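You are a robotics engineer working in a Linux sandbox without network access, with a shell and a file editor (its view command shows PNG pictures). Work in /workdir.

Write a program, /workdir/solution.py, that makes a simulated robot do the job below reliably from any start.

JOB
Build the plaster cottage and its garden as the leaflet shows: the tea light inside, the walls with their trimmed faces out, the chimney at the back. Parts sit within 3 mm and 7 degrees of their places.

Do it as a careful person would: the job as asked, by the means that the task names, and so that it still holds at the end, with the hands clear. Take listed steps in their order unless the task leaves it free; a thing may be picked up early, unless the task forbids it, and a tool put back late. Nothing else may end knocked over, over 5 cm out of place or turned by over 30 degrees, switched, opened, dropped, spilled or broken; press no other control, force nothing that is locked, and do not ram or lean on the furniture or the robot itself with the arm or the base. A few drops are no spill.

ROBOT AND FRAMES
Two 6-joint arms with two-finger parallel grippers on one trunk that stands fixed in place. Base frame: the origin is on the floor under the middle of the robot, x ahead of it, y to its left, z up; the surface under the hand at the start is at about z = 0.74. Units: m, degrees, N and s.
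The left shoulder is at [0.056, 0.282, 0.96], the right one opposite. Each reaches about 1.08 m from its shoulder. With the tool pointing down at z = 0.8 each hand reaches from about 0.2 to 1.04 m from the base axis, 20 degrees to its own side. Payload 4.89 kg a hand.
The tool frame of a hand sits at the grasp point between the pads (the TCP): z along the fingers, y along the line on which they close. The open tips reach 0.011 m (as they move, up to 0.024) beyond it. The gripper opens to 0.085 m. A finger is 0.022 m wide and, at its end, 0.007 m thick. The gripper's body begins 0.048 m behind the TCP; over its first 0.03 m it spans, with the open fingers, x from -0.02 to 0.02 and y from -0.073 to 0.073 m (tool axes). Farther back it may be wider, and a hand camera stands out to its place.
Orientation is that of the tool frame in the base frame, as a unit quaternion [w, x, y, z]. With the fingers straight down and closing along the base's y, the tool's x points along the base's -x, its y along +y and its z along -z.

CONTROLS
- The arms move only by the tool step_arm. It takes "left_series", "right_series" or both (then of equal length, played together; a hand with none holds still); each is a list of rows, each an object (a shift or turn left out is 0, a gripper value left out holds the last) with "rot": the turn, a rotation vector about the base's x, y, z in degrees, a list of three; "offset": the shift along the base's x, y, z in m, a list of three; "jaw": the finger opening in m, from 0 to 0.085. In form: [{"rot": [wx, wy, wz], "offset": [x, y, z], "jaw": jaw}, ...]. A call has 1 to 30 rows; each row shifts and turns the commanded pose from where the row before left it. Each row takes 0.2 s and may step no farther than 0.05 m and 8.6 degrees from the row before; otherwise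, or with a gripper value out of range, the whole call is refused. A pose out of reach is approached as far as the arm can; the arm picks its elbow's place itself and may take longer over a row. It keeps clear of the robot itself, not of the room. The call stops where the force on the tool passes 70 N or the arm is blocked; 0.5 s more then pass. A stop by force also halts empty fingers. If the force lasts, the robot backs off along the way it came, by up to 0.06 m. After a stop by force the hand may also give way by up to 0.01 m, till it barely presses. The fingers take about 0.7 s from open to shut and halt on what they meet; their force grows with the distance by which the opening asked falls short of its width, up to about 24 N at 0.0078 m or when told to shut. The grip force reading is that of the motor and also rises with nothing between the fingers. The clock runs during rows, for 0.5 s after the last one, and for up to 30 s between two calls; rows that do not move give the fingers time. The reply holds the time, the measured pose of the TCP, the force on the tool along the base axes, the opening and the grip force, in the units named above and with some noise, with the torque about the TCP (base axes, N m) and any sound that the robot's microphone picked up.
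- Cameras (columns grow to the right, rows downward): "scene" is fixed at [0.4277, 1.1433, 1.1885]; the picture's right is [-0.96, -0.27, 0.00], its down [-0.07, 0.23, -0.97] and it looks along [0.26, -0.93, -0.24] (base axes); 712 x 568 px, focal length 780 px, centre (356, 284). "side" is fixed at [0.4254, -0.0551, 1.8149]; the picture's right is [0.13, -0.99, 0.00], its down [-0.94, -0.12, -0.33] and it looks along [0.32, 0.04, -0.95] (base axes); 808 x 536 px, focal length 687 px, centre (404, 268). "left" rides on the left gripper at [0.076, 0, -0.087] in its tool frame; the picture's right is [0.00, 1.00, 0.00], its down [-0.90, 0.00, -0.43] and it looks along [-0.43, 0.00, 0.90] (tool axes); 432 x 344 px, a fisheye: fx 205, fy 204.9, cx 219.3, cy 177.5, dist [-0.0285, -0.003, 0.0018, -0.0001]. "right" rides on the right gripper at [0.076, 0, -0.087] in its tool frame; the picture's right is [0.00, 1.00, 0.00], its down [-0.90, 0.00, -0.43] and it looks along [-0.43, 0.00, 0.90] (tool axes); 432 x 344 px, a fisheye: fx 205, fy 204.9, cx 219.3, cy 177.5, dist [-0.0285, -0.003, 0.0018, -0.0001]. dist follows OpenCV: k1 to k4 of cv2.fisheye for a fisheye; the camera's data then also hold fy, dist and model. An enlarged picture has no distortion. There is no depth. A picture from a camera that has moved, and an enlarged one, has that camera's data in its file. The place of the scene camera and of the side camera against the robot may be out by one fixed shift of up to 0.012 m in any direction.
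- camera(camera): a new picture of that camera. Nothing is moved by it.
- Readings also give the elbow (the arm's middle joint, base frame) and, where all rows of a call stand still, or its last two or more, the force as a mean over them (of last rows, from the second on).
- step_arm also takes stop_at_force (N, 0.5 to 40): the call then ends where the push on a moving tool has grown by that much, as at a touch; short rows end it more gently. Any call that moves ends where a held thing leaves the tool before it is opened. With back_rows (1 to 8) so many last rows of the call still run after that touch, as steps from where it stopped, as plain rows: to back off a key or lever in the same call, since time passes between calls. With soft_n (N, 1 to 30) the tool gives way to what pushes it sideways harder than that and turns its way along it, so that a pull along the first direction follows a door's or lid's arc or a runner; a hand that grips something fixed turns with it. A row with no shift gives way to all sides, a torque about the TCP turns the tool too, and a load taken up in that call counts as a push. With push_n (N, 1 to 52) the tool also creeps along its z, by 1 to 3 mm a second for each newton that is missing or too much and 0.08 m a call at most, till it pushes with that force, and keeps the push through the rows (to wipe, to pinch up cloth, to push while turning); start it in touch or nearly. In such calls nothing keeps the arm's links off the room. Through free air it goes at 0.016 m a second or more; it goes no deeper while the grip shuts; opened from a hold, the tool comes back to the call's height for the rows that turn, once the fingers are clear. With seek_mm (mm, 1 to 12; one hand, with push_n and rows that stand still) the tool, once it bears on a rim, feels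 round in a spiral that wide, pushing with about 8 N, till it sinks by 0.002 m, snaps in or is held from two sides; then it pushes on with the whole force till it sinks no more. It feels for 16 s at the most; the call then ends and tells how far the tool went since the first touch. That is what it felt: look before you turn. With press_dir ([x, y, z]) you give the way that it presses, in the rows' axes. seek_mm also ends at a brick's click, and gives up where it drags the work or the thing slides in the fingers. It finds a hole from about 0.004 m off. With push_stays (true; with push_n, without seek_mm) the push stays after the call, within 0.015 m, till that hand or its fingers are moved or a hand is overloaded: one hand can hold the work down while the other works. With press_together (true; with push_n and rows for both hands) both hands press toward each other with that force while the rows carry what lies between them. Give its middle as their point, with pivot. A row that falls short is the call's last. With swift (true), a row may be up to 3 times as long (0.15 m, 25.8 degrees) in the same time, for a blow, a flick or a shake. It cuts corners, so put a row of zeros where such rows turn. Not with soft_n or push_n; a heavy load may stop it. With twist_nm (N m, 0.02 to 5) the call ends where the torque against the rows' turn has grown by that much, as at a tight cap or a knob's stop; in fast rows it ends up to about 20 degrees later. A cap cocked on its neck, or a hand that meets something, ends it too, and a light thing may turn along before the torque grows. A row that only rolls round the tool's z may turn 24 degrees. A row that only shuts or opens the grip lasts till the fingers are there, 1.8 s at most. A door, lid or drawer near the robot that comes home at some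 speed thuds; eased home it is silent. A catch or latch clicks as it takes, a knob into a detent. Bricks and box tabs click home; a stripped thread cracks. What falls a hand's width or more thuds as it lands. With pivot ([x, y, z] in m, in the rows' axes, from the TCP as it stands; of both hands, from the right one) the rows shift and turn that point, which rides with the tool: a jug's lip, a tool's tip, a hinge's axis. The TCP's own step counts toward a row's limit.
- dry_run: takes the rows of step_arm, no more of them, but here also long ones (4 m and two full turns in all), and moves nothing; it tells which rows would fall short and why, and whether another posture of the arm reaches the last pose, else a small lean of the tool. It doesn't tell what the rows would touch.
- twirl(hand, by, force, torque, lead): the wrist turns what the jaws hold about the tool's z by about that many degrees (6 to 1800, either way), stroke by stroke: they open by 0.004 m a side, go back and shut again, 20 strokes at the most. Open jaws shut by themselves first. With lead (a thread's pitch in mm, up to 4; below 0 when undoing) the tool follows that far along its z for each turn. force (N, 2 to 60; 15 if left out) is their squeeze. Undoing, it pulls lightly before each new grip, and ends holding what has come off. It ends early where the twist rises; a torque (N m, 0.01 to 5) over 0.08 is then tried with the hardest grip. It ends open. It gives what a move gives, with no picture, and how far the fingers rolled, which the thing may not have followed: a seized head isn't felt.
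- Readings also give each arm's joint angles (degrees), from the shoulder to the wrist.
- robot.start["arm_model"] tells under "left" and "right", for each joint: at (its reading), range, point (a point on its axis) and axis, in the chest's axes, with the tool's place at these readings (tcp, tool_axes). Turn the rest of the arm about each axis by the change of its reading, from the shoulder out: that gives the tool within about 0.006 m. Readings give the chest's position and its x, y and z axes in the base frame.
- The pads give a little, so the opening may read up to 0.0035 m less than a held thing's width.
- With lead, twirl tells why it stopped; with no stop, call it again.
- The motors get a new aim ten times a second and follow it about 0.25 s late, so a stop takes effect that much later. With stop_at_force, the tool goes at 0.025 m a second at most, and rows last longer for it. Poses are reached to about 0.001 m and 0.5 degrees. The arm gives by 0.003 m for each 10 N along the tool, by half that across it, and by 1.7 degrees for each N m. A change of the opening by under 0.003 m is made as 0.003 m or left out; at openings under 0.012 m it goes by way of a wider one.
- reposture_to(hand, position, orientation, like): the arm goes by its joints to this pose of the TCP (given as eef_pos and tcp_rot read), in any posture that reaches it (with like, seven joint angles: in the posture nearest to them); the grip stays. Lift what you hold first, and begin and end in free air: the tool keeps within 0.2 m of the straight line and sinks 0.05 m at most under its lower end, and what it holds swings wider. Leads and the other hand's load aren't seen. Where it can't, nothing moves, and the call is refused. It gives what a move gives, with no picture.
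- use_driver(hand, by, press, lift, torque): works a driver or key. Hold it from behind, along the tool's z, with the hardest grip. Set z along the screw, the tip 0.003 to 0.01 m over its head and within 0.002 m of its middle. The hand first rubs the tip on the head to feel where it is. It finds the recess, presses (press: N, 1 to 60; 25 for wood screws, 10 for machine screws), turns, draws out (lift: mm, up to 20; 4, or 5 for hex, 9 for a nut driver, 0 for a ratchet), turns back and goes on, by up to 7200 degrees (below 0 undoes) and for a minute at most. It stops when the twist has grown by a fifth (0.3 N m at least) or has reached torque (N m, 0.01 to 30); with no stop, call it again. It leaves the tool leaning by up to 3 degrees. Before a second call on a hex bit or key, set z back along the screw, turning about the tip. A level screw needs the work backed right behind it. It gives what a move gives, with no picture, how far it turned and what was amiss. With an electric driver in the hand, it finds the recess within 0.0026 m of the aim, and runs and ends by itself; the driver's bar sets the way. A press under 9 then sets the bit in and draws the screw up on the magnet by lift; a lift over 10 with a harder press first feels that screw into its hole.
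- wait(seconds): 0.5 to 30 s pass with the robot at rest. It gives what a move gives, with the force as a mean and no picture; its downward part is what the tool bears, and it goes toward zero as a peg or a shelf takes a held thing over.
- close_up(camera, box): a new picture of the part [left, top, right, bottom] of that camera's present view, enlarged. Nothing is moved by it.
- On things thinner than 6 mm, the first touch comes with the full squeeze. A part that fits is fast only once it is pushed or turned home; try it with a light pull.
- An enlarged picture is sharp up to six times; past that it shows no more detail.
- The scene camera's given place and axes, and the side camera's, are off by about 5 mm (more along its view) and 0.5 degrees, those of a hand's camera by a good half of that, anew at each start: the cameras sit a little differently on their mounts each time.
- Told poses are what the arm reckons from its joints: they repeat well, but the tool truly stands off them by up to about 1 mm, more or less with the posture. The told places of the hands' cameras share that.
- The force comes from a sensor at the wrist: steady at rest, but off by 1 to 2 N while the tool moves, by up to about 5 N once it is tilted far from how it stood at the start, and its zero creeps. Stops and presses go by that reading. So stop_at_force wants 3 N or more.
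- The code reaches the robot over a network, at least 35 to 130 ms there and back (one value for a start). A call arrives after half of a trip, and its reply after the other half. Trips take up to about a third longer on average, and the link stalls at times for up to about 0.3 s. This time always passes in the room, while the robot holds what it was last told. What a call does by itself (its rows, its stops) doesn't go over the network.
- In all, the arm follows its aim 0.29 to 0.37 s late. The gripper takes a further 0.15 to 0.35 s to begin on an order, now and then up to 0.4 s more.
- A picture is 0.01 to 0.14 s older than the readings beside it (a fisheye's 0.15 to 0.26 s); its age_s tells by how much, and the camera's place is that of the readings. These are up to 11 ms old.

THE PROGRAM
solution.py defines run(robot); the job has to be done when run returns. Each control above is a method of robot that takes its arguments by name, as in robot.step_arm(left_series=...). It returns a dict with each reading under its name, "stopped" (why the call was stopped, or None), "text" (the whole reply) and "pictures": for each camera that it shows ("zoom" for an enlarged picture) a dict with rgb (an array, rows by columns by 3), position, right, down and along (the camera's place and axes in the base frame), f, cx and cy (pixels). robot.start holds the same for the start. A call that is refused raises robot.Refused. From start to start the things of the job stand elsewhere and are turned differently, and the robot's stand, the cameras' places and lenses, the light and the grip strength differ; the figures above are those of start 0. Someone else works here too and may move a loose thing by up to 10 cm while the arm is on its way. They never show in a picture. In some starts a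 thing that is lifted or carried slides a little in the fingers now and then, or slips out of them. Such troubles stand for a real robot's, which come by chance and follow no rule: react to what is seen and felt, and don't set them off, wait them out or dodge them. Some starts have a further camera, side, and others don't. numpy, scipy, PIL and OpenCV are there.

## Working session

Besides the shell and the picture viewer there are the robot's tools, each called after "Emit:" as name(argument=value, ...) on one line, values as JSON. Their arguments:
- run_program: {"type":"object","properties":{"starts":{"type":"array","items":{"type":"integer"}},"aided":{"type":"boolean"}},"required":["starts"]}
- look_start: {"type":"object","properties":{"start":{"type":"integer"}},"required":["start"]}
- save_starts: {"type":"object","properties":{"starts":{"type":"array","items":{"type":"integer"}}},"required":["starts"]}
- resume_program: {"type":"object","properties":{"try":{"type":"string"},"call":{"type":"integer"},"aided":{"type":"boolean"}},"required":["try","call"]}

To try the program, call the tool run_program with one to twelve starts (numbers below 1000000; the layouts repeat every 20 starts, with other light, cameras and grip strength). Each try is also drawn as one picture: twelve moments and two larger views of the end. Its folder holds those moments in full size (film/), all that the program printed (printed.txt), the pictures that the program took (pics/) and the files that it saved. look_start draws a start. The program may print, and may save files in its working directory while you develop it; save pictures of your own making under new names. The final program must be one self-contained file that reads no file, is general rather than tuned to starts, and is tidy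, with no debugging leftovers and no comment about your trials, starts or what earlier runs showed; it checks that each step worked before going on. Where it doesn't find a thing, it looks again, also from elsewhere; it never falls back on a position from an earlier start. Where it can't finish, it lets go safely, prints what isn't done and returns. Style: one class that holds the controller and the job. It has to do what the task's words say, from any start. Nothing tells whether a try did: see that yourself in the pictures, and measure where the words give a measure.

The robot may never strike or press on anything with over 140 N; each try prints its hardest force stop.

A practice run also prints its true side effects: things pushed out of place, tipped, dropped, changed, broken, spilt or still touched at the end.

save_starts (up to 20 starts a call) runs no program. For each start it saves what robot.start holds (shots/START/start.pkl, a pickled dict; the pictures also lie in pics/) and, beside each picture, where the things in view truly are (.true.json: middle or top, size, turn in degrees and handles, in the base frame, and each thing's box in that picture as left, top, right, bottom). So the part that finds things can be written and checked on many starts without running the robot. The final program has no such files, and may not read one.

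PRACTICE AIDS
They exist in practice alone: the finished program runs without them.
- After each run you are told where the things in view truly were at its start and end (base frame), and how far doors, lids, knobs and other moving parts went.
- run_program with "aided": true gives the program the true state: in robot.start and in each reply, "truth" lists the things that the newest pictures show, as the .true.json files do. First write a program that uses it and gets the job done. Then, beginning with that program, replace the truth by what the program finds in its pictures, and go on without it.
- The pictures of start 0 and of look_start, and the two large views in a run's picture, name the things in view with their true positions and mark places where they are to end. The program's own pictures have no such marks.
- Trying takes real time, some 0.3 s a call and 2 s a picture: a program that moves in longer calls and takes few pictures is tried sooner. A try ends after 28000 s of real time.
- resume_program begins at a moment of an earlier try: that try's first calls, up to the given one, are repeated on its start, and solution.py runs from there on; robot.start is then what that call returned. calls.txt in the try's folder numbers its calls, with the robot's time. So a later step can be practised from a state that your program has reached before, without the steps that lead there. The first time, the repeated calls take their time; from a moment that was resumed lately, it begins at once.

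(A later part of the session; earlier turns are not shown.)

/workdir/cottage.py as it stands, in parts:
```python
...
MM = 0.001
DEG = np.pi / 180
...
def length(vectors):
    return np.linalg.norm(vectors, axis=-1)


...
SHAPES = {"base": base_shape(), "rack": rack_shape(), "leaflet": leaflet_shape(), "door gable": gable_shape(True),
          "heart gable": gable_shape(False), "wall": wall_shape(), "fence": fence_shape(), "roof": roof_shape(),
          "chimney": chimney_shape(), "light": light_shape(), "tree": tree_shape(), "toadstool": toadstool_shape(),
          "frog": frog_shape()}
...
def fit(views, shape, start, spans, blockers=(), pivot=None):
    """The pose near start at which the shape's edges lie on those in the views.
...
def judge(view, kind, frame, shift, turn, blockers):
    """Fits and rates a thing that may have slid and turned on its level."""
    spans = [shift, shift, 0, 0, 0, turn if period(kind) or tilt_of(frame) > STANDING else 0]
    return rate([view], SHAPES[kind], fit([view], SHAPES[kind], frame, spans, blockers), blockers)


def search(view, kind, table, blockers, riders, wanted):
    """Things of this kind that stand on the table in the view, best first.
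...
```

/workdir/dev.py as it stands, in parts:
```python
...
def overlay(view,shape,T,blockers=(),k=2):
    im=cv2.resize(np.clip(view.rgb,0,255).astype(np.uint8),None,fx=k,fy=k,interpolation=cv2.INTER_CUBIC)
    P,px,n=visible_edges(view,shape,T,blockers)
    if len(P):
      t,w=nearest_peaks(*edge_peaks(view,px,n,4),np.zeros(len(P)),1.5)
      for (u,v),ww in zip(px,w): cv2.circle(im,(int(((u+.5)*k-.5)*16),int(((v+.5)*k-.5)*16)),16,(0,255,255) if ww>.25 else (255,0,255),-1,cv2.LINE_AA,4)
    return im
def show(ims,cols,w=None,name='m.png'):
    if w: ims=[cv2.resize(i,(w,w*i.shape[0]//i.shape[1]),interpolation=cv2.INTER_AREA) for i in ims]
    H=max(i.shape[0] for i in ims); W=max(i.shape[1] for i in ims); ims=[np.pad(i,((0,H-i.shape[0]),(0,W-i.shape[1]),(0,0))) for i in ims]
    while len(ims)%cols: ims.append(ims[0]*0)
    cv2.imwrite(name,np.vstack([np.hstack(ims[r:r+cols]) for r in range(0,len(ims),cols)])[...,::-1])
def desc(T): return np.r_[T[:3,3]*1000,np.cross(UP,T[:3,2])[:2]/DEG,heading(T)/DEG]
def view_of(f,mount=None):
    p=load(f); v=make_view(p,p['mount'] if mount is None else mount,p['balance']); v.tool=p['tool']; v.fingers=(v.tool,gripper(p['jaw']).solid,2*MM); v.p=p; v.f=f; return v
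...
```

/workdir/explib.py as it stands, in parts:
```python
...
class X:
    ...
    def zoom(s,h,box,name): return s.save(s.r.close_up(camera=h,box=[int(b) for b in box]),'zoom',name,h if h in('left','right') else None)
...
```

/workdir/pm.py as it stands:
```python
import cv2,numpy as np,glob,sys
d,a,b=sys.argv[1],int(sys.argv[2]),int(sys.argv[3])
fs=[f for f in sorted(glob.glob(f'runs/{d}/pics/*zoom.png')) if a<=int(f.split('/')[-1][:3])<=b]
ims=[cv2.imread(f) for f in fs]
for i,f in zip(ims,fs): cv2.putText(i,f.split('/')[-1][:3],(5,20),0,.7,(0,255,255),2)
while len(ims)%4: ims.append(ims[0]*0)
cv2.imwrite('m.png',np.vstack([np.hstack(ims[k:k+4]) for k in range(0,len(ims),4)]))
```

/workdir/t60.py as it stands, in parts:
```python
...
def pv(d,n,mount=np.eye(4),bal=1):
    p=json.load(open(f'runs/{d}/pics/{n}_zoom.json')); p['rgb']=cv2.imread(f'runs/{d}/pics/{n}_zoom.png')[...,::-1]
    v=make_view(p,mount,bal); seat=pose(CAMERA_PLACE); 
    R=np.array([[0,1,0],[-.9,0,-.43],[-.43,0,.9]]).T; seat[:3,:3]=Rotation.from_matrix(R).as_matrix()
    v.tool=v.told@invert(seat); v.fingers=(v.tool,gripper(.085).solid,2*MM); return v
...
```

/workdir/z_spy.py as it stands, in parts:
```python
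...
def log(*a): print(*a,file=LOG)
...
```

View /workdir/m.png

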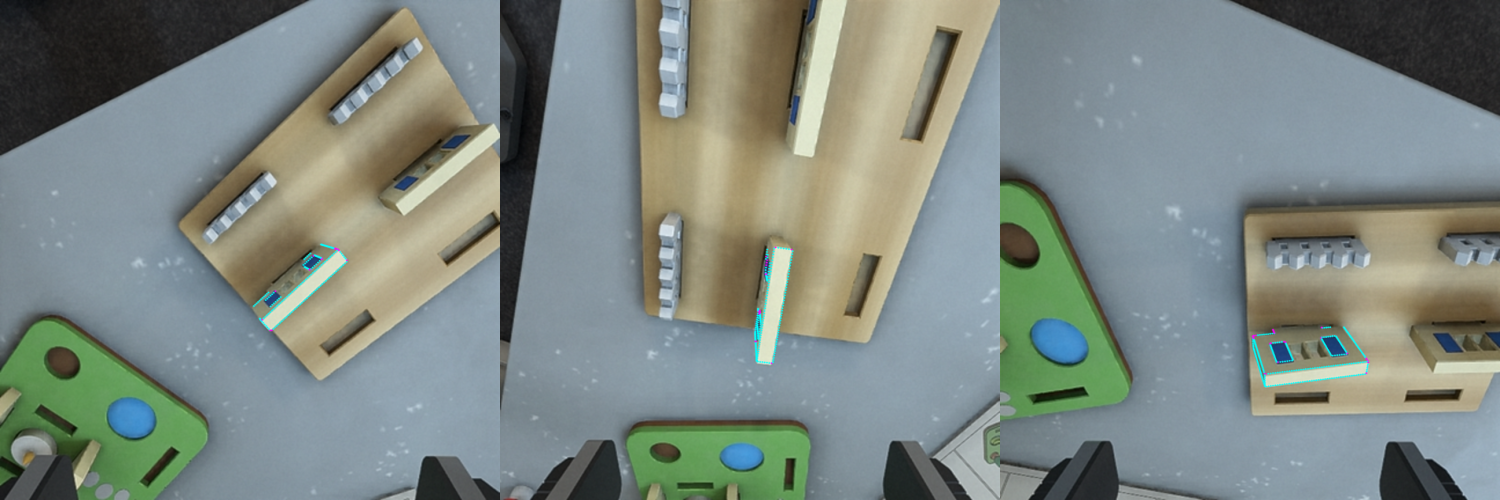

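```bash
cd /workdir && python3 pm.py 051_start170 125 192 && python3 -c "
import cv2; m=cv2.imread('m.png'); print(m.shape); s=1300/m.shape[1]; cv2.imwrite('m.png',cv2.resize(m[-3*432:],None,fx=s,fy=s,interpolation=cv2.INTER_AREA))"; sed -n 105,160p runs/051_start170/calls.txt | sed 's/ s step_arm//' | tr '\n' ';'; sed -n 150,330p src/c_vision.py
```

```text
(1296, 1728, 3)
105 170.5;106 171.6;107 175.9;108 177.6;109 177.6 s close_up;110 178.9;111 183.3;112 184.9;113 185.0 s close_up;114 186.2;115 187.3;116 188.3;117 189.4;118 193.8;119 195.4;120 195.5 s close_up;121 196.8;122 197.8;123 202.1;124 203.7;125 203.8 s close_up;126 205.0;127 209.4;128 211.1;129 211.2 s close_up;130 212.4;131 213.4;132 217.8;133 219.4;134 219.5 s close_up;135 220.8;136 221.9;137 222.9;138 224.0;139 225.0;140 229.4;141 231.1;142 231.1 s close_up;143 232.3;144 236.7;145 254.0;146 255.7;147 257.5;148 258.7 s wait;149 259.8 s wait;150 260.8 s wait;151 261.9 s wait;152 262.9;153 265.4;154 265.6 s close_up;155 266.9;156 266.9 s close_up;157 268.7 s wait;158 270.1;159 274.4;160 277.4;
def edge_peaks(view, pixels, normals, reach):
    """Offsets and strengths (0 to 1) of the picture's edges along each normal, one column for each pixel step."""
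    steps = np.arange(-reach - 3, reach + 4)
    at = pixels[:, None] + steps[None, :, None] * normals[:, None]
    beside = normals[:, None, ::-1] * [1.5, -1.5]
    dx, dy = (sum(read(slope, at + k * beside) for k in (-1, 0, 1)) / 3 for slope in view.slopes)
    nx, ny = normals[:, None, :1], normals[:, None, 1:]
    across, along = length(dx * nx + dy * ny), length(dy * nx - dx * ny)
    before, here, after = across[:, 2:-4], across[:, 3:-3], across[:, 4:-2]
    sharp = here - np.minimum(across[:, :-6], across[:, 6:]) - view.grain
    peak = (here >= before) & (here > after) & (here > 2 * along[:, 3:-3]) & (sharp > 0) & in_view(view, at[:, 3:-3])
    offsets = steps[3:-3] + 0.5 * (before - after) / np.minimum(before - 2 * here + after, -1e-6) * peak
    return offsets, np.where(peak, sharp / (np.abs(sharp) + 3 * view.grain), 0)


def motion(view, points, pixels, normals, pivot):
    """Pixels by which each edge sample moves across its edge, for each shift and turn in the pivot's axes."""
    axes = pivot[:3, :3].T
    ways = [*axes] + [np.cross(axis, points - pivot[:3, 3]) for axis in axes]
    moved = np.stack([project(view, points + 1e-5 * way) for way in ways], axis=1)
    return ((moved - pixels[:, None]) * normals[:, None]).sum(axis=2) / 1e-5


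def nearest_peaks(offsets, strengths, expected, width):
    """For each sample the offset of its likeliest edge, and a weight that fades with the distance."""
    weights = strengths * np.exp(-0.5 * ((offsets - expected[:, None]) / width) ** 2)
    best = weights.argmax(axis=1)[:, None]
    return np.take_along_axis(offsets, best, 1)[:, 0], np.take_along_axis(weights, best, 1)[:, 0]


def best_step(moves, target, weights, prior, change):
    """The step that best moves the samples to their targets, while the prior keeps the whole change small."""
    return np.linalg.solve((moves.T * weights) @ moves + prior, (moves.T * weights) @ target - prior @ change)


def best_guess(offsets, strengths, moves, spans):
    """Of many changes within the spans, the one that lays most samples on edges."""
    count = min(5000, 25 ** len(spans))
    guesses = np.random.default_rng(0).uniform(-1, 1, (count, len(spans))) * spans
    guesses[0] = 0
    width = max(1.0, 0.7 * float(np.sqrt(((moves * spans) ** 2).sum(axis=1).mean())) / count ** (1 / len(spans)))
    reach = offsets.shape[1] // 2
    worth = np.zeros_like(strengths)
    for step in range(-int(2.5 * width) - 1, int(2.5 * width) + 2):
        worth = np.maximum(worth, np.roll(strengths, step, axis=1) * np.exp(-0.5 * (step / width) ** 2))
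    columns = np.clip(np.rint(guesses @ moves.T).astype(int) + reach, 0, 2 * reach)
    scores = worth[np.arange(len(moves)), columns].mean(axis=1) * (1 - 0.03 * ((guesses / spans) ** 2).mean(axis=1))
    return guesses[scores.argmax()], width


def fit(views, shape, start, spans, blockers=(), pivot=None):
    """The pose near start at which the shape's edges lie on those in the views.

    spans gives how far it may shift and turn along the pivot's axes (upright through the shape if left out);
    a span of 0 locks that freedom. share tells how much of the visible edge was found.
    """
    spans = np.array(spans, float)
    free = spans > 0
    pivot = pose(carry(start, shape.middle)) if pivot is None else pivot
    change = np.zeros(6)
    found = Record(pose=start)
    for scope in (1, 0.3, 0, 0):
        edges = [(view, *visible_edges(view, shape, found.pose, blockers)) for view in views]
        edges = [entry for entry in edges if len(entry[1]) >= 12]
        if not edges:
            return Record(pose=start, share=0.0, count=0, change=np.zeros(6))
        moves = np.vstack([motion(*entry, pivot @ pose(change[:3])) for entry in edges])[:, free]
        reach = int(min(80, np.percentile(np.abs(moves) @ spans[free], 90) * scope)) + 4
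        peaks = [edge_peaks(view, pixels, normals, reach) for view, _, pixels, normals in edges]
        offsets, strengths = np.concatenate(peaks, axis=1)
        step, width = np.zeros(free.sum()), 1.0
        if scope:
            step, width = best_guess(offsets, strengths, moves, spans[free] * scope)
        prior = np.diag((2 / spans[free]) ** 2) * len(moves) / INDEPENDENT_SAMPLES
        for width in (1.5 * width, width, max(0.9, width / 2), max(0.9, width / 2)):
            target, weights = nearest_peaks(offsets, strengths, moves @ step, width)
            step = best_step(moves, target, weights, prior, change[free])
        change[free] += step
        target, weights = nearest_peaks(offsets, strengths, moves @ step, 1.5)
        found = Record(pose=pivot @ pose(change[:3], change[3:]) @ invert(pivot) @ start, change=change,
                       share=float(np.minimum(weights / 0.5, 1).mean()), count=len(moves))
    return found


def steps_along(profile):
    """Places and strengths (0 to 1) of the sharp steps in a row of colours."""
    slope = length(np.gradient(cv2.GaussianBlur(np.log(profile + 15), (1, 0), 0, sigmaY=0.8), axis=0))
    before, here, after = slope[2:-4], slope[3:-3], slope[4:-2]
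    sharp = here - np.maximum(np.minimum(slope[:-6], slope[6:]), np.median(slope))
    peaks = np.flatnonzero((here >= before) & (here > after) & (sharp > 0.35 * here))
    places = peaks + 3 + 0.5 * (before - after)[peaks] / (before - 2 * here + after)[peaks]
    return places, sharp[peaks] / (sharp[peaks] + 0.012)


def fit_edge_on(view, shape, start, pads):
    """The pose of a panel that may have slid and turned between the pads, seen edge on.

    Its corners show as steps in the colours along its edge, and no other step may lie between them.
    """
    middles = (np.abs(shape.directions[:, 1]) > 0.9) & (np.abs(shape.points[:, 1]) < 0.1 * MM)
    corners = carry(invert(pads), visible_edges(view, shape, start, (), middles)[0])
    eye = carry(invert(pads), view.camera[:3, 3]) * [1, 0, 1]

    def bearings(changes):
        dx, dz, turn = changes.T[..., None]
        x, z = corners[:, 0], corners[:, 2]
        return np.arctan2(x * np.cos(turn) + z * np.sin(turn) + dx - eye[0],
                          z * np.cos(turn) - x * np.sin(turn) + dz - eye[2]) * view.focal[0]

    if len(corners) < 2:
        return Record(pose=start, share=0.0, change=np.zeros(3))
    corners = corners[np.argsort(bearings(np.zeros(3)))]
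    known = bearings(np.zeros(3))
    line = np.arange(known[0] - 0.25 * view.focal[0], known[-1] + 0.25 * view.focal[0])
    ways = np.c_[np.sin(line / view.focal[0]), 0 * line, np.cos(line / view.focal[0])]
    distances = np.interp(line, known, length(corners - eye))
    strip = eye + (distances[:, None] * ways)[:, None] + box([0], np.linspace(-2.2, 2.2, 11), [0]) * MM
    places, strengths = steps_along(read(view.rgb, project(view, carry(pads, strip))).mean(axis=1))
    places += line[0]
    fine = np.arange(line[0], line[-1], 0.25)
    worth = (strengths * np.exp(-0.5 * ((fine[:, None] - places) / 1.3) ** 2)).max(axis=1, initial=0)
    passed = np.r_[0, np.cumsum(strengths ** 2)]
    changes = box(np.linspace(-6, 6, 31), np.linspace(-4, 20, 61), np.linspace(-12, 12, 61)) * [MM, MM, DEG]
    at = np.sort(bearings(changes), axis=1)
    strays = passed[np.searchsorted(places, at[:, 1:] - 3)] - passed[np.searchsorted(places, at[:, :-1] + 3)]
    scores = (np.interp(at, fine, worth).sum(axis=1) - 0.7 * np.maximum(strays, 0).sum(axis=1)
              - 0.16 * length(changes / USUAL_SLIDE))
    change = changes[scores.argmax()]
    for _ in range(3):
        at = bearings(change)
        moves = (bearings(change + np.eye(3) * 1e-6) - at).T / 1e-6
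        target, weights = nearest_peaks(np.r_[places, 0] - at[:, None], np.r_[strengths, 0], np.zeros(len(at)), 1.5)
        change = change + best_step(moves, target, weights, np.diag(0.25 / USUAL_SLIDE ** 2), change)
    return Record(pose=pads @ pose((change[0], 0, change[1]), (0, change[2], 0)) @ invert(pads) @ start, change=change,
                  share=float(np.minimum(weights / 0.5, 1).mean()))


def calibrate(views, shape, frame, mount, table, blockers):
    """The camera's true seat on its hand, and the shape's pose, from several views of it standing on the table."""
    prior = np.diag(1 / np.array([3 * MM] * 3 + [0.4 * DEG] * 3 + [0.05, 0.05, 1.0 * MM, 1e-6, 1e-6, 0.2]) ** 2)
    sightings = []
    for view in views:
        view.camera = view.told @ mount
        seen = fit([view], shape, frame, [9 * MM, 9 * MM, 5 * MM, 0, 0, 2 * DEG], blockers).pose
        seen = fit([view], shape, seen, [1.5 * MM, 1.5 * MM, 3 * MM, DEG, DEG, DEG / 2], blockers)
        if seen.share > 0.4:
            points, pixels, normals = visible_edges(view, shape, seen.pose, blockers)
            target, weights = nearest_peaks(*edge_peaks(view, pixels, normals, 4), np.zeros(len(points)), 1.0)
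            goal = pixels + normals * target[:, None]
            sightings.append((view, carry(invert(seen.pose), points), goal, normals, weights))
    for _ in range(4 if sightings else 0):
        known = np.r_[mount[:3, 3], turn_between(np.eye(4), mount),
                      0, 0, frame[2, 3] - table, np.cross(UP, frame[:3, 2])[:2], 0]
        matrix, side = prior.copy(), -prior @ known
        for view, local, goal, normals, weights in sightings:
            view.camera = view.told @ mount
            points = carry(frame, local)
            pixels = project(view, points)
            moves = np.c_[-motion(view, points, pixels, normals, view.camera),
                          motion(view, points, pixels, normals, pose(frame[:3, 3]))]
            weights = weights * 150 / weights.sum()
            matrix += (moves.T * weights) @ moves
            side += (moves.T * weights) @ ((goal - pixels) * normals).sum(axis=1)
        step = np.linalg.solve(matrix, side)
        mount = mount @ pose(step[:3], step[3:6])
        frame = pose(frame[:3, 3] + step[6:9], step[9:]) @ pose(-frame[:3, 3]) @ frame
    return mount, frame


def colour_balance(view, table, tint):
    """Gains for red, green and blue that give the table its usual tint."""
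    pixels = project(view, box(np.linspace(0.58, 1.0, 22), np.linspace(-0.55, 0.55, 56), [table]))
    colours = read(view.rgb, pixels[in_view(view, pixels, 30)][None])[0]
    colours = colours[(colours.min(axis=1) > 50) & (colours.max(axis=1) < 250)]
    if len(colours) < 50:
        return np.ones(3)
    return tint / np.median(colours / colours[:, 1:2], axis=0)
```

View /workdir/m.png

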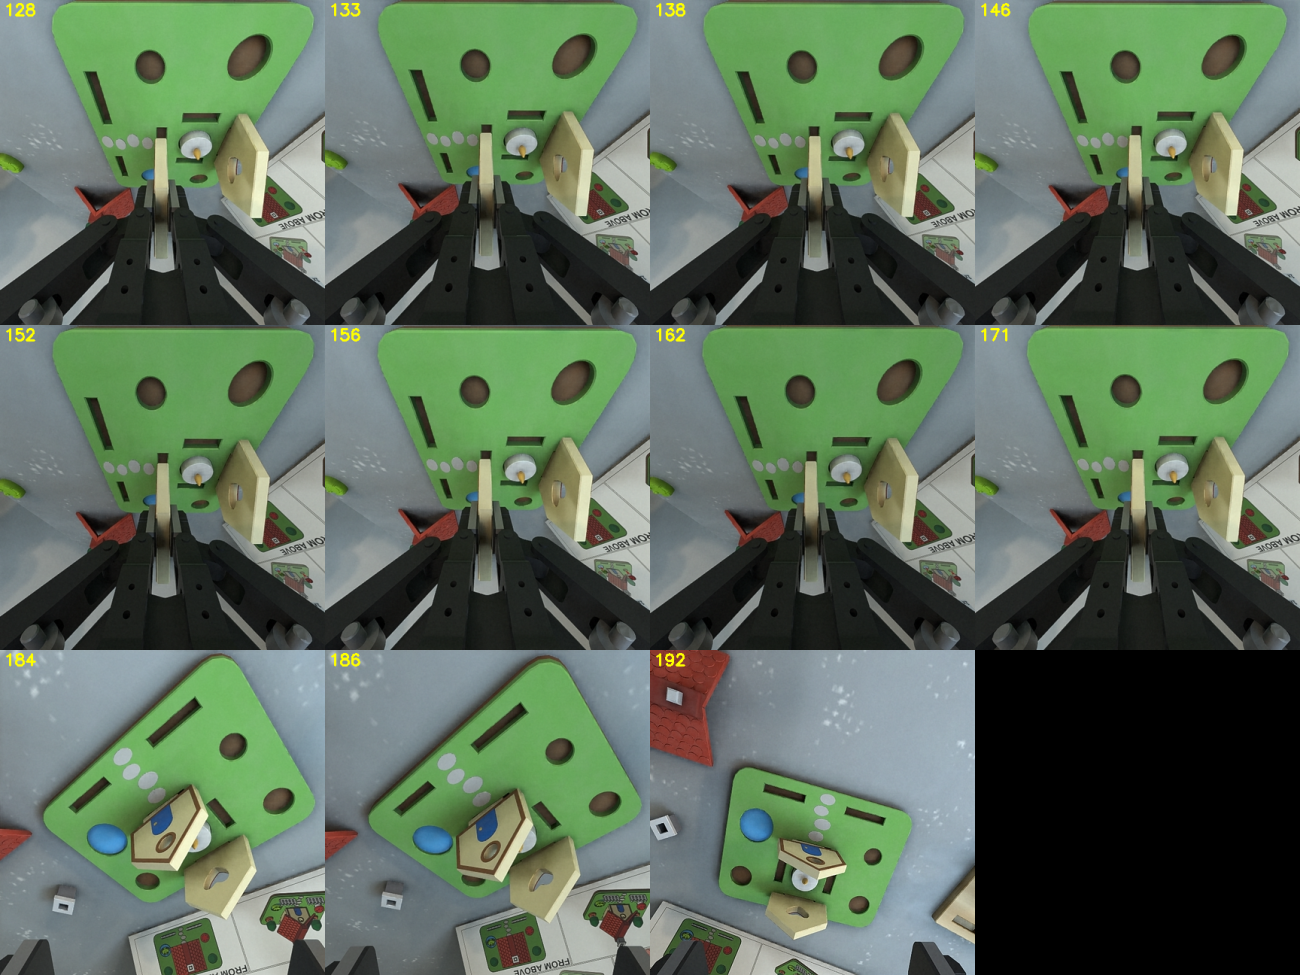

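```bash
cd /workdir && ls runs/051_start170/pics | grep zoom.png | tr '\n' ' ' | sed 's/_zoom.png//g'; cat > t62.py <<'EOF'
from t60 import *
d='051_start170'
ns=[int(os.path.basename(f)[:3]) for f in sorted(glob.glob(f'runs/{d}/pics/*zoom.png'))]
for n in ns:
    if 85<=n<=171:
        v=pv(d,'%03d'%n); T=v.tool; print(n,(T[:3,3]*1000).round(1),'z',T[:3,2].round(3),'lean %.1f'%(np.degrees(np.arcsin(length(T[:2,2])))),'f %.0f'%v.focal[0])
EOF
python3 t62.py; grep -n "door gable" runs/052_start170/log.txt | head -30
```

```text
014 017 019 022 024 027 029 031 034 036 039 043 045 048 050 054 056 064 066 074 077 079 087 089 099 103 105 112 115 119 128 133 138 146 152 156 162 171 184 186 192 194 197 199 201 228 230 257 259 285 287 314 316 342 344 87 [ 897.1 -190.1  934.3] z [-0.   -0.17 -0.98] lean 9.9 f 201
89 [ 901.6 -188.7  848. ] z [-0.   -0.17 -0.98] lean 9.9 f 209
99 [ 824.1 -229.9  990. ] z [ 0.33  0.08 -0.94] lean 19.9 f 505
103 [860.5 161.1 999.7] z [ 0.16 -0.05 -0.98] lean 9.8 f 487
105 [909.  172.7 876.8] z [-0.11 -0.45 -0.89] lean 27.8 f 366
112 [ 810.9 -175.9  933.7] z [ 0.   -0.47 -0.88] lean 28.1 f 189
115 [ 823.3 -185.2  846.8] z [ 0.   -0.47 -0.88] lean 27.9 f 198
119 [ 821.5 -186.9  846.5] z [ 0.   -0.47 -0.88] lean 27.9 f 196
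128 [ 821.4 -189.2  846.9] z [ 0.   -0.47 -0.88] lean 27.8 f 196
133 [ 821.5 -185.2  846.8] z [ 0.   -0.47 -0.88] lean 27.9 f 201
138 [ 822.9 -186.8  846.9] z [ 0.01 -0.47 -0.88] lean 28.3 f 198
146 [ 819.9 -186.9  846.4] z [ 0.01 -0.47 -0.89] lean 27.8 f 198
152 [ 822.4 -188.5  846.2] z [ 0.   -0.47 -0.88] lean 27.9 f 197
156 [ 821.2 -185.8  846.3] z [ 0.   -0.47 -0.88] lean 27.9 f 199
162 [ 821.4 -188.1  846.3] z [ 0.   -0.47 -0.88] lean 27.9 f 196
171 [ 822.1 -185.4  846.5] z [ 0.01 -0.47 -0.88] lean 28.2 f 201
46:140s c87 l v28 confirm door gable  merit 0.88 share 0.98 n 408 d [-2.1 -1.4 -0.2] err [2.4 0.4 0.1] yaw -0.4 tilt 0
47:144s c89 l v29 hover door gable share 0.87 merit 0.52 n 154 [-2.   0.4 -0.1] err [2.4 0.4 0.1] yaw -0.4 tilt 0
49:150s c92 l   gripped door gable [ 0.5 -0.1  1. ] gap 9.9 19.0
50:155s c95 l v30   in hand door gable centre [-0.  0.] foot -0.0 turn 0.0 true [ 0.4 -0.9 -0.3] tilt 0
52:157s c97 l v31   in hand door gable centre [-0.  0.] foot -0.0 turn -0.0 true [ 0.1 -0.8 -0. ] tilt 0
56:164s c101 l v32   in hand door gable centre [-0.  0.] foot -0.0 turn 0.0 true [ 0.4 -1.1 -0. ] tilt 0
60:175s c108 l v33   in hand door gable centre [0. 0.] foot 0.0 turn 0.0 true [ 0.6 -0.5 -0.3] tilt 0
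64:182s c112 l v34   in hand door gable centre [0. 0.] foot 0.0 turn -0.0 true [ 0.7 -0.7 -0.5] tilt 0
68:191s c117 l v35   in hand door gable centre [-0.  0.] foot -0.0 turn -0.0 true [ 0.  -0.4  0.3] tilt 0
72:203s c125 l v36   in hand door gable centre [-0.  0.] foot -0.0 turn 0.0 true [ 0.2 -1.   0.3] tilt 0
76:210s c129 l v37   in hand door gable centre [-0.  0.] foot -0.0 turn -0.0 true [ 0.3 -1.1 -0.2] tilt 0
80:218s c133 l v38   in hand door gable centre [-0. -0.] foot -0.0 turn -0.0 true [ 0.8 -1.   0.1] tilt 0
84:225s c137 l v39   in hand door gable centre [-0.  0.] foot -0.0 turn -0.0 true [ 0.5 -0.8  0.2] tilt 0
89:237s c143 l v40 confirm door gable  merit 0.88 share 0.97 n 440 d [ 0.7 -1.2 -0.1] err [ 1.5 -0.5 -0.9] yaw -0.3 tilt 0
151:396s c227 r v59 confirm door gable  merit 0.87 share 0.96 n 408 d [-0.9  0.5 -0.8] err [-0.1  0.9 -0.9] yaw -1.0 tilt 0
```

```bash
cd /workdir && sed -n 44,90p runs/052_start170/log.txt | cut -c1-190; sed -n 1,45p runs/052_start170/log.txt | grep -i "calib\|PLAN" | cut -c1-190
```

```text
132s c83 r == PLAN front gable left  cost 6.1 [-25.9   0.   69.6  -0.   26.9 180. ] w 10 at [ 903.3  147.4  748.     0.     0.  -104.2] cpu 0
140s c87 l v28 confirm rack  merit 0.89 share 0.90 n 170 d [1.3 0.4 0.1] err [0.8 1.1 0. ] yaw -0.2 tilt 0
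140s c87 l v28 confirm door gable  merit 0.88 share 0.98 n 408 d [-2.1 -1.4 -0.2] err [2.4 0.4 0.1] yaw -0.4 tilt 0
144s c89 l v29 hover door gable share 0.87 merit 0.52 n 154 [-2.   0.4 -0.1] err [2.4 0.4 0.1] yaw -0.4 tilt 0
148s c90 l   feel True  [-0.1 -0.3  0.9  0.  -0.  -0.1] [-0.5 -0.5 -0.7]
150s c92 l   gripped door gable [ 0.5 -0.1  1. ] gap 9.9 19.0
155s c95 l v30   in hand door gable centre [-0.  0.] foot -0.0 turn 0.0 true [ 0.4 -0.9 -0.3] tilt 0
155s c95 l v30 confirm base  merit 0.87 share 0.90 n 698 d [ 1.2 -1.9 -0. ] err [ 1.1 -1.3  0. ] yaw -0.1 tilt 0
157s c97 l v31   in hand door gable centre [-0.  0.] foot -0.0 turn -0.0 true [ 0.1 -0.8 -0. ] tilt 0
157s c97 l v31 confirm base  merit 0.60 share 0.73 n 649 d [-1.5 -1.2  0.3] err [-0.4 -2.5  0. ] yaw 0.3 tilt 0
158s c98 l   line 1 [0.1 0.1 0.5] [ 0.  -0.1  0.2] spare 14
163s c99 l   feel False load [-0.2  0.1 14.3 -0.1  0.   0. ] [-0.8 -0.5  0.7]
164s c101 l v32   in hand door gable centre [-0.  0.] foot -0.0 turn 0.0 true [ 0.4 -1.1 -0. ] tilt 0
164s c101 l v32 confirm base  merit 0.64 share 0.74 n 627 d [ 0.1  0.5 -0. ] err [-0.3 -2.   0. ] yaw 0.3 tilt 0
169s c105 l   line 4 [ 0.4 -0.4  0.1] [-0.1  0.   0.1] spare 12
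173s c106 l   feel False load [ 0.2 -0.1 14.4 -0.2  0.1  0.1] [-0.9 -1.1  0.4]
175s c108 l v33   in hand door gable centre [0. 0.] foot 0.0 turn 0.0 true [ 0.6 -0.5 -0.3] tilt 0
175s c108 l v33 confirm base  merit 0.65 share 0.71 n 628 d [-0.1 -0.7 -0.1] err [-0.4 -2.7  0. ] yaw 0.2 tilt 0
176s c109 l   line 1 [ 0.  -0.2 -0.3] [ 0.  -0.1  0.2] spare 15
181s c110 l   feel False load [ 0.4  0.1 12.1  0.  -0.   0.2] [ 0.2 -0.8 -1.3]
182s c112 l v34   in hand door gable centre [0. 0.] foot 0.0 turn -0.0 true [ 0.7 -0.7 -0.5] tilt 0
182s c112 l v34 confirm base  merit 0.68 share 0.72 n 610 d [-0.1 -0.4 -0. ] err [-0.5 -3.1  0. ] yaw 0.2 tilt 0
185s c114 l   line 2 [-0.2  0.3  0.1] [ 0.  -0.  -0.3] spare 12
189s c115 l   feel False load [ 0.1  0.1 14.4 -0.1 -0.1 -0.2] [-1.2 -0.3  0.9]
191s c117 l v35   in hand door gable centre [-0.  0.] foot -0.0 turn -0.0 true [ 0.  -0.4  0.3] tilt 0
191s c117 l v35 confirm base  merit 0.68 share 0.72 n 625 d [-0.   0.3 -0.1] err [-0.5 -2.8  0. ] yaw 0.1 tilt 0
197s c122 l   line 5 [ 0.3  0.2 -0.2] [ 0.1  0.1 -0.2] spare 13
201s c123 l   feel False load [ 0.3 -0.2 14.5  0.1 -0.1 -0.1] [ 0.4 -0.9  0.3]
203s c125 l v36   in hand door gable centre [-0.  0.] foot -0.0 turn 0.0 true [ 0.2 -1.   0.3] tilt 0
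203s c125 l v36 confirm base  merit 0.70 share 0.74 n 629 d [0.1 0.6 0.1] err [-0.4 -2.1  0. ] yaw 0.2 tilt 0
204s c126 l   line 1 [-0.3  0.  -0.6] [ 0.1  0.1 -0.3] spare 11
208s c127 l   feel False load [ 0.1 -0.4 14.6 -0.3 -0.   0.2] [-0.8 -0.6 -0.7]
210s c129 l v37   in hand door gable centre [-0.  0.] foot -0.0 turn -0.0 true [ 0.3 -1.1 -0.2] tilt 0
210s c129 l v37 confirm base  merit 0.64 share 0.81 n 639 d [-0.3  0.8 -0.3] err [-0.7 -1.3  0. ] yaw -0.1 tilt 0
211s c130 l   line 1 [-0.   0.  -0.5] [-0.1  0.  -0.1] spare 15
216s c131 l   feel False load [ 0.8 -0.3 12.   0.  -0.2  0.1] [ 1.7 -0.5 -1.8]
218s c133 l v38   in hand door gable centre [-0. -0.] foot -0.0 turn -0.0 true [ 0.8 -1.   0.1] tilt 0
218s c133 l v38 confirm base  merit 0.66 share 0.81 n 642 d [-0.5  0.1 -0.1] err [-0.1 -1.3  0. ] yaw -0.2 tilt 0
219s c134 l   line 1 [-0.2 -0.1  0.5] [-0.1  0.  -0. ] spare 14
223s c135 l   feel False load [-0.1 -0.1 14.3 -0.1  0.  -0. ] [-0.6 -0.1  0.5]
225s c137 l v39   in hand door gable centre [-0.  0.] foot -0.0 turn -0.0 true [ 0.5 -0.8  0.2] tilt 0
225s c137 l v39 confirm base  merit 0.59 share 0.77 n 625 d [-0.  -0.  -0.1] err [-0.1 -1.3  0. ] yaw -0.2 tilt 0
226s c138 l   line 1 [ 0.  -0.1  0. ] [-0.1  0.   0. ] spare 14
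232s c139 l   feel False load [-0.2 -0.2  6.5 -0.1 -0.1  0.1] [-0.6 -0.8  0.8]
237s c143 l v40 confirm base  merit 0.89 share 0.91 n 687 d [1.3 1.  0. ] err [ 1.2 -0.3  0. ] yaw -0.2 tilt 0
237s c143 l v40 confirm door gable  merit 0.88 share 0.97 n 440 d [ 0.7 -1.2 -0.1] err [ 1.5 -0.5 -0.9] yaw -0.3 tilt 0
237s c143 l misfit 0.48 front gable [ 1.2  0.7  0.   0.   0.  -0.1]
29s c17 r calibrated [ 2.6 -1.2  2.   0.4 -0.3 -0.1] z 0.7400 err [-0.2  0.1  0. ] yaw -0.0 tilt 0
61s c40 l calibrated [-1.5  2.4  0.5  0.2 -0.2  0.3] z 0.7400 err [0.1 0.8 0. ] yaw -0.5 tilt 0
61s c40 l == PLAN tea light right  cost 1.1 [ -0.    0.   33.2  -0.    0.  180. ] w 36 at [ 649.2 -260.8  740.     0.     0.     0. ] cpu 0
96s c62 r == PLAN back gable right  cost 2.0 [22.2 -0.  69.6 -0.  -9.9 -0. ] w 10 at [ 875.5   37.5  748.     0.     0.  -104.3] cpu 0
132s c83 r == PLAN front gable left  cost 6.1 [-25.9   0.   69.6  -0.   26.9 180. ] w 10 at [ 903.3  147.4  748.     0.     0.  -104.2] cpu 0
```

```bash
cd /workdir && cat > t63.py <<'EOF'
import glob,re,sys,numpy as np
rows=[]
for f in sorted(sum([glob.glob(f'runs/{r}_*/log.txt') for r in sys.argv[1:]],[])):
    cur=None
    for l in open(f):
        if '== PLAN' in l:
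            m=re.search(r'PLAN (.*?) (left|right) (relay)? ?cost ([\d.]+) \[(.*?)\] w (\d+)',l)
            g=[float(x) for x in m[5].replace('-',' -').split()]
            cur=dict(f=f[5:-8],name=m[1],hand=m[2],relay=bool(m[3]),cost=float(m[4]),lean=np.degrees(np.arcsin(min(1,np.radians(np.hypot(g[3],g[4]))))),n=0,err=[],seek=0); rows.append(cur)
        elif cur and 'feel' in l and 'load' in l: cur['n']+=1
        elif cur and 'SEEK' in l: cur['seek']+=1
        elif cur and 'confirm base' in l and cur['n']==0:
            m=re.search(r'share ([\d.]+).*err \[(.*?)\]',l)
            if m: cur['err']=[float(x) for x in m[2].replace('-',' -').split()][:2]+[float(m[1])]
P=[r for r in rows if r['n'] and ('gable' in r['name'] or 'wall' in r['name'] or 'fence' in r['name'])]
for lo,hi in ((0,3),(3,8),(8,13),(13,19),(19,25),(25,31),(31,60)):
    s=[r for r in P if lo<=r['lean']<hi]
    if s: print(lo,hi,len(s),'touch hist',np.bincount([r['n'] for r in s]),'err',np.round(np.mean([np.hypot(*r['err'][:2]) for r in s if r['err']]),2),'share',np.round(np.mean([r['err'][2] for r in s if r['err']]),2))
for r in P:
    if r['n']>=4: print(r)
EOF
python3 t63.py 029 030 031 032 040 052
```

```text
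0 3 199 touch hist [  0 133  24  16   3   9   0   0   1   0  13] err 1.02 share 0.96
3 8 47 touch hist [ 0 32  2  6  0  2  0  0  0  1  4] err 1.05 share 0.96
8 13 26 touch hist [ 0 20  2  2  0  1  0  0  0  0  1] err 0.8 share 0.97
13 19 8 touch hist [0 7 0 0 0 0 0 0 0 0 1] err 0.98 share 0.96
19 25 11 touch hist [0 7 2 0 0 1 0 0 0 0 1] err 1.09 share 0.95
25 31 8 touch hist [0 5 1 1 0 0 0 0 0 1] err 1.33 share 0.92
31 60 5 touch hist [0 3 0 0 1 0 0 0 0 0 1] err 2.48 share 0.88
{'f': '029_start112', 'name': 'right fence', 'hand': 'right', 'relay': False, 'cost': 1.3, 'lean': np.float64(5.006368043414987), 'n': 10, 'err': [0.8, 0.3, 0.92], 'seek': 0}
{'f': '029_start116', 'name': 'right fence', 'hand': 'right', 'relay': False, 'cost': 1.0, 'lean': np.float64(0.0), 'n': 10, 'err': [0.6, -0.0, 0.96], 'seek': 0}
{'f': '029_start117', 'name': 'left fence', 'hand': 'right', 'relay': False, 'cost': 1.0, 'lean': np.float64(0.0), 'n': 10, 'err': [-0.6, -0.2, 0.98], 'seek': 1}
{'f': '029_start118', 'name': 'right fence', 'hand': 'right', 'relay': False, 'cost': 1.4, 'lean': np.float64(0.0), 'n': 5, 'err': [-0.4, 0.6, 0.88], 'seek': 0}
{'f': '030_start121', 'name': 'back gable', 'hand': 'right', 'relay': False, 'cost': 7.5, 'lean': np.float64(35.04455938464352), 'n': 10, 'err': [2.0, 0.0, 0.97], 'seek': 0}
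{'f': '030_start121', 'name': 'back gable', 'hand': 'right', 'relay': False, 'cost': 0.7, 'lean': np.float64(0.0), 'n': 5, 'err': [2.2, 1.2, 0.99], 'seek': 0}
{'f': '030_start121', 'name': 'back gable', 'hand': 'right', 'relay': False, 'cost': 0.7, 'lean': np.float64(0.0), 'n': 5, 'err': [2.5, 1.4, 0.95], 'seek': 0}
{'f': '030_start121', 'name': 'back gable', 'hand': 'right', 'relay': False, 'cost': 0.7, 'lean': np.float64(0.0), 'n': 5, 'err': [1.5, 1.1, 0.99], 'seek': 0}
{'f': '030_start121', 'name': 'back gable', 'hand': 'right', 'relay': False, 'cost': 0.7, 'lean': np.float64(0.0), 'n': 5, 'err': [1.4, 1.2, 0.97], 'seek': 0}
{'f': '030_start121', 'name': 'back gable', 'hand': 'right', 'relay': False, 'cost': 0.7, 'lean': np.float64(0.0), 'n': 5, 'err': [1.5, 1.3, 0.98], 'seek': 0}
{'f': '030_start122', 'name': 'front gable', 'hand': 'right', 'relay': False, 'cost': 0.6, 'lean': np.float64(0.0), 'n': 4, 'err': [-1.5, -0.6, 0.92], 'seek': 0}
{'f': '030_start122', 'name': 'front gable', 'hand': 'right', 'relay': False, 'cost': 0.7, 'lean': np.float64(0.0), 'n': 4, 'err': [-1.3, 0.2, 0.91], 'seek': 0}
{'f': '030_start125', 'name': 'back gable', 'hand': 'right', 'relay': False, 'cost': 3.8, 'lean': np.float64(22.039504920234542), 'n': 5, 'err': [-0.4, 0.4, 0.87], 'seek': 0}
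{'f': '031_start120', 'name': 'left wall', 'hand': 'left', 'relay': False, 'cost': 1.5, 'lean': np.float64(9.949935499207498), 'n': 5, 'err': [0.4, -0.4, 1.0], 'seek': 0}
{'f': '031_start120', 'name': 'right fence', 'hand': 'left', 'relay': False, 'cost': 1.7, 'lean': np.float64(5.006368043414987), 'n': 10, 'err': [-1.4, 0.6, 0.99], 'seek': 1}
{'f': '031_start121', 'name': 'front gable', 'hand': 'right', 'relay': False, 'cost': 7.4, 'lean': np.float64(35.04455938464352), 'n': 4, 'err': [2.5, -1.6, 0.79], 'seek': 0}
{'f': '031_start122', 'name': 'front gable', 'hand': 'right', 'relay': False, 'cost': 0.7, 'lean': np.float64(0.0), 'n': 10, 'err': [-0.6, -0.2, 0.98], 'seek': 0}
{'f': '031_start123', 'name': 'back gable', 'hand': 'right', 'relay': False, 'cost': 0.3, 'lean': np.float64(0.0), 'n': 8, 'err': [1.3, 1.2, 0.98], 'seek': 0}
{'f': '031_start123', 'name': 'front gable', 'hand': 'right', 'relay': False, 'cost': 1.0, 'lean': np.float64(5.006368043414987), 'n': 9, 'err': [0.4, 0.7, 0.99], 'seek': 0}
{'f': '031_start123', 'name': 'left wall', 'hand': 'right', 'relay': False, 'cost': 0.1, 'lean': np.float64(0.0), 'n': 5, 'err': [0.7, 1.0, 0.99], 'seek': 0}
{'f': '031_start126', 'name': 'right fence', 'hand': 'left', 'relay': False, 'cost': 1.1, 'lean': np.float64(1.2000877471385931), 'n': 10, 'err': [-0.1, 0.5, 0.93], 'seek': 1}
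{'f': '031_start127', 'name': 'left fence', 'hand': 'left', 'relay': False, 'cost': 1.5, 'lean': np.float64(0.0), 'n': 10, 'err': [0.5, -0.9, 0.97], 'seek': 1}
{'f': '032_start128', 'name': 'back gable', 'hand': 'right', 'relay': False, 'cost': 6.2, 'lean': np.float64(22.039504920234542), 'n': 10, 'err': [0.5, 1.7, 0.98], 'seek': 1}
{'f': '032_start128', 'name': 'right wall', 'hand': 'left', 'relay': False, 'cost': 4.1, 'lean': np.float64(16.007430825975096), 'n': 10, 'err': [-0.3, -1.0, 0.98], 'seek': 0}
{'f': '032_start128', 'name': 'left fence', 'hand': 'right', 'relay': False, 'cost': 1.2, 'lean': np.float64(0.0), 'n': 10, 'err': [0.8, 1.1, 1.0], 'seek': 1}
{'f': '032_start128', 'name': 'right fence', 'hand': 'right', 'relay': False, 'cost': 1.3, 'lean': np.float64(5.006368043414987), 'n': 10, 'err': [0.9, 2.0, 0.9], 'seek': 1}
{'f': '032_start130', 'name': 'left fence', 'hand': 'right', 'relay': False, 'cost': 1.0, 'lean': np.float64(5.006368043414987), 'n': 5, 'err': [0.6, -1.2, 0.99], 'seek': 0}
{'f': '032_start130', 'name': 'right fence', 'hand': 'right', 'relay': False, 'cost': 1.7, 'lean': np.float64(9.949935499207498), 'n': 10, 'err': [0.8, -0.1, 0.97], 'seek': 1}
{'f': '032_start133', 'name': 'left fence', 'hand': 'right', 'relay': False, 'cost': 1.3, 'lean': np.float64(0.0), 'n': 10, 'err': [-0.5, 0.1, 0.99], 'seek': 0}
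{'f': '032_start134', 'name': 'left fence', 'hand': 'right', 'relay': False, 'cost': 1.1, 'lean': np.float64(0.0), 'n': 10, 'err': [0.2, 0.5, 0.99], 'seek': 1}
{'f': '032_start134', 'name': 'right fence', 'hand': 'right', 'relay': False, 'cost': 1.6, 'lean': np.float64(5.006368043414987), 'n': 5, 'err': [0.1, 0.5, 0.96], 'seek': 0}
{'f': '032_start135', 'name': 'left fence', 'hand': 'right', 'relay': False, 'cost': 1.3, 'lean': np.float64(0.0), 'n': 10, 'err': [-0.6, -0.1, 1.0], 'seek': 1}
{'f': '032_start136', 'name': 'left fence', 'hand': 'right', 'relay': False, 'cost': 1.0, 'lean': np.float64(0.0), 'n': 10, 'err': [-0.5, 1.7, 0.98], 'seek': 0}
{'f': '032_start136', 'name': 'right fence', 'hand': 'right', 'relay': False, 'cost': 1.1, 'lean': np.float64(5.006368043414987), 'n': 10, 'err': [-0.3, 1.6, 0.95], 'seek': 1}
{'f': '032_start137', 'name': 'right wall', 'hand': 'right', 'relay': False, 'cost': 0.5, 'lean': np.float64(0.0), 'n': 10, 'err': [0.2, 0.1, 1.0], 'seek': 0}
{'f': '032_start137', 'name': 'right fence', 'hand': 'right', 'relay': False, 'cost': 1.2, 'lean': np.float64(0.0), 'n': 10, 'err': [1.0, -0.0, 0.99], 'seek': 1}
{'f': '032_start139', 'name': 'right fence', 'hand': 'right', 'relay': False, 'cost': 1.5, 'lean': np.float64(0.0), 'n': 10, 'err': [-1.7, -0.9, 1.0], 'seek': 1}
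{'f': '040_start45', 'name': 'right wall', 'hand': 'right', 'relay': False, 'cost': 0.8, 'lean': np.float64(0.0), 'n': 5, 'err': [-1.1, 1.3, 0.97], 'seek': 0}
{'f': '040_start56', 'name': 'right wall', 'hand': 'right', 'relay': False, 'cost': 1.1, 'lean': np.float64(0.0), 'n': 5, 'err': [-1.0, -0.7, 0.98], 'seek': 0}
{'f': '052_start170', 'name': 'front gable', 'hand': 'left', 'relay': False, 'cost': 6.1, 'lean': np.float64(28.00142801149495), 'n': 9, 'err': [-0.4, -2.5, 0.73], 'seek': 0}
{'f': '052_start170', 'name': 'right wall', 'hand': 'left', 'relay': True, 'cost': 6.5, 'lean': np.float64(0.0), 'n': 4, 'err': [], 'seek': 0}
```

```bash
cd /workdir && cat > t64.py <<'EOF'
from dev import *
v=view_of('runs/052_start170/v033.pkl'); p=v.p
B=[T for k,T,pl in p['things'] if k=='base'][0]
bl=[(T,SHAPES[k].solid,1.5*MM) for k,T,pl in p['things'] if k not in('base',)]
f=judge(v,'base',B,3*MM,1.2*DEG,bl); print(f.share,desc(f.pose),[t for t in p['truth'] if t['name']=='garden base'][0]['centre'])
for sp in ([3*MM,3*MM,0,0,0,DEG],[3*MM,3*MM,3*MM,0,0,DEG],[3*MM,3*MM,3*MM,DEG,DEG,DEG]):
    g=fit([v],SHAPES['base'],B,sp,bl); print(g.share,desc(g.pose))
show([overlay(v,SHAPES['base'],f.pose,bl,k=3)[:850]],1)
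EOF
python3 t64.py
```

```text
0.7081558818722155 [ 833.63 -213.66  740.      0.      0.    -89.81] [0.834, -0.211, 0.748]
0.7080540498261936 [ 833.63 -213.66  740.      0.      0.    -89.8 ]
0.9506200310172103 [ 834.93 -210.72  743.13    0.      0.    -90.04]
0.9534866861744355 [ 834.91 -210.72  743.13    0.03   -0.17  -90.02]
```

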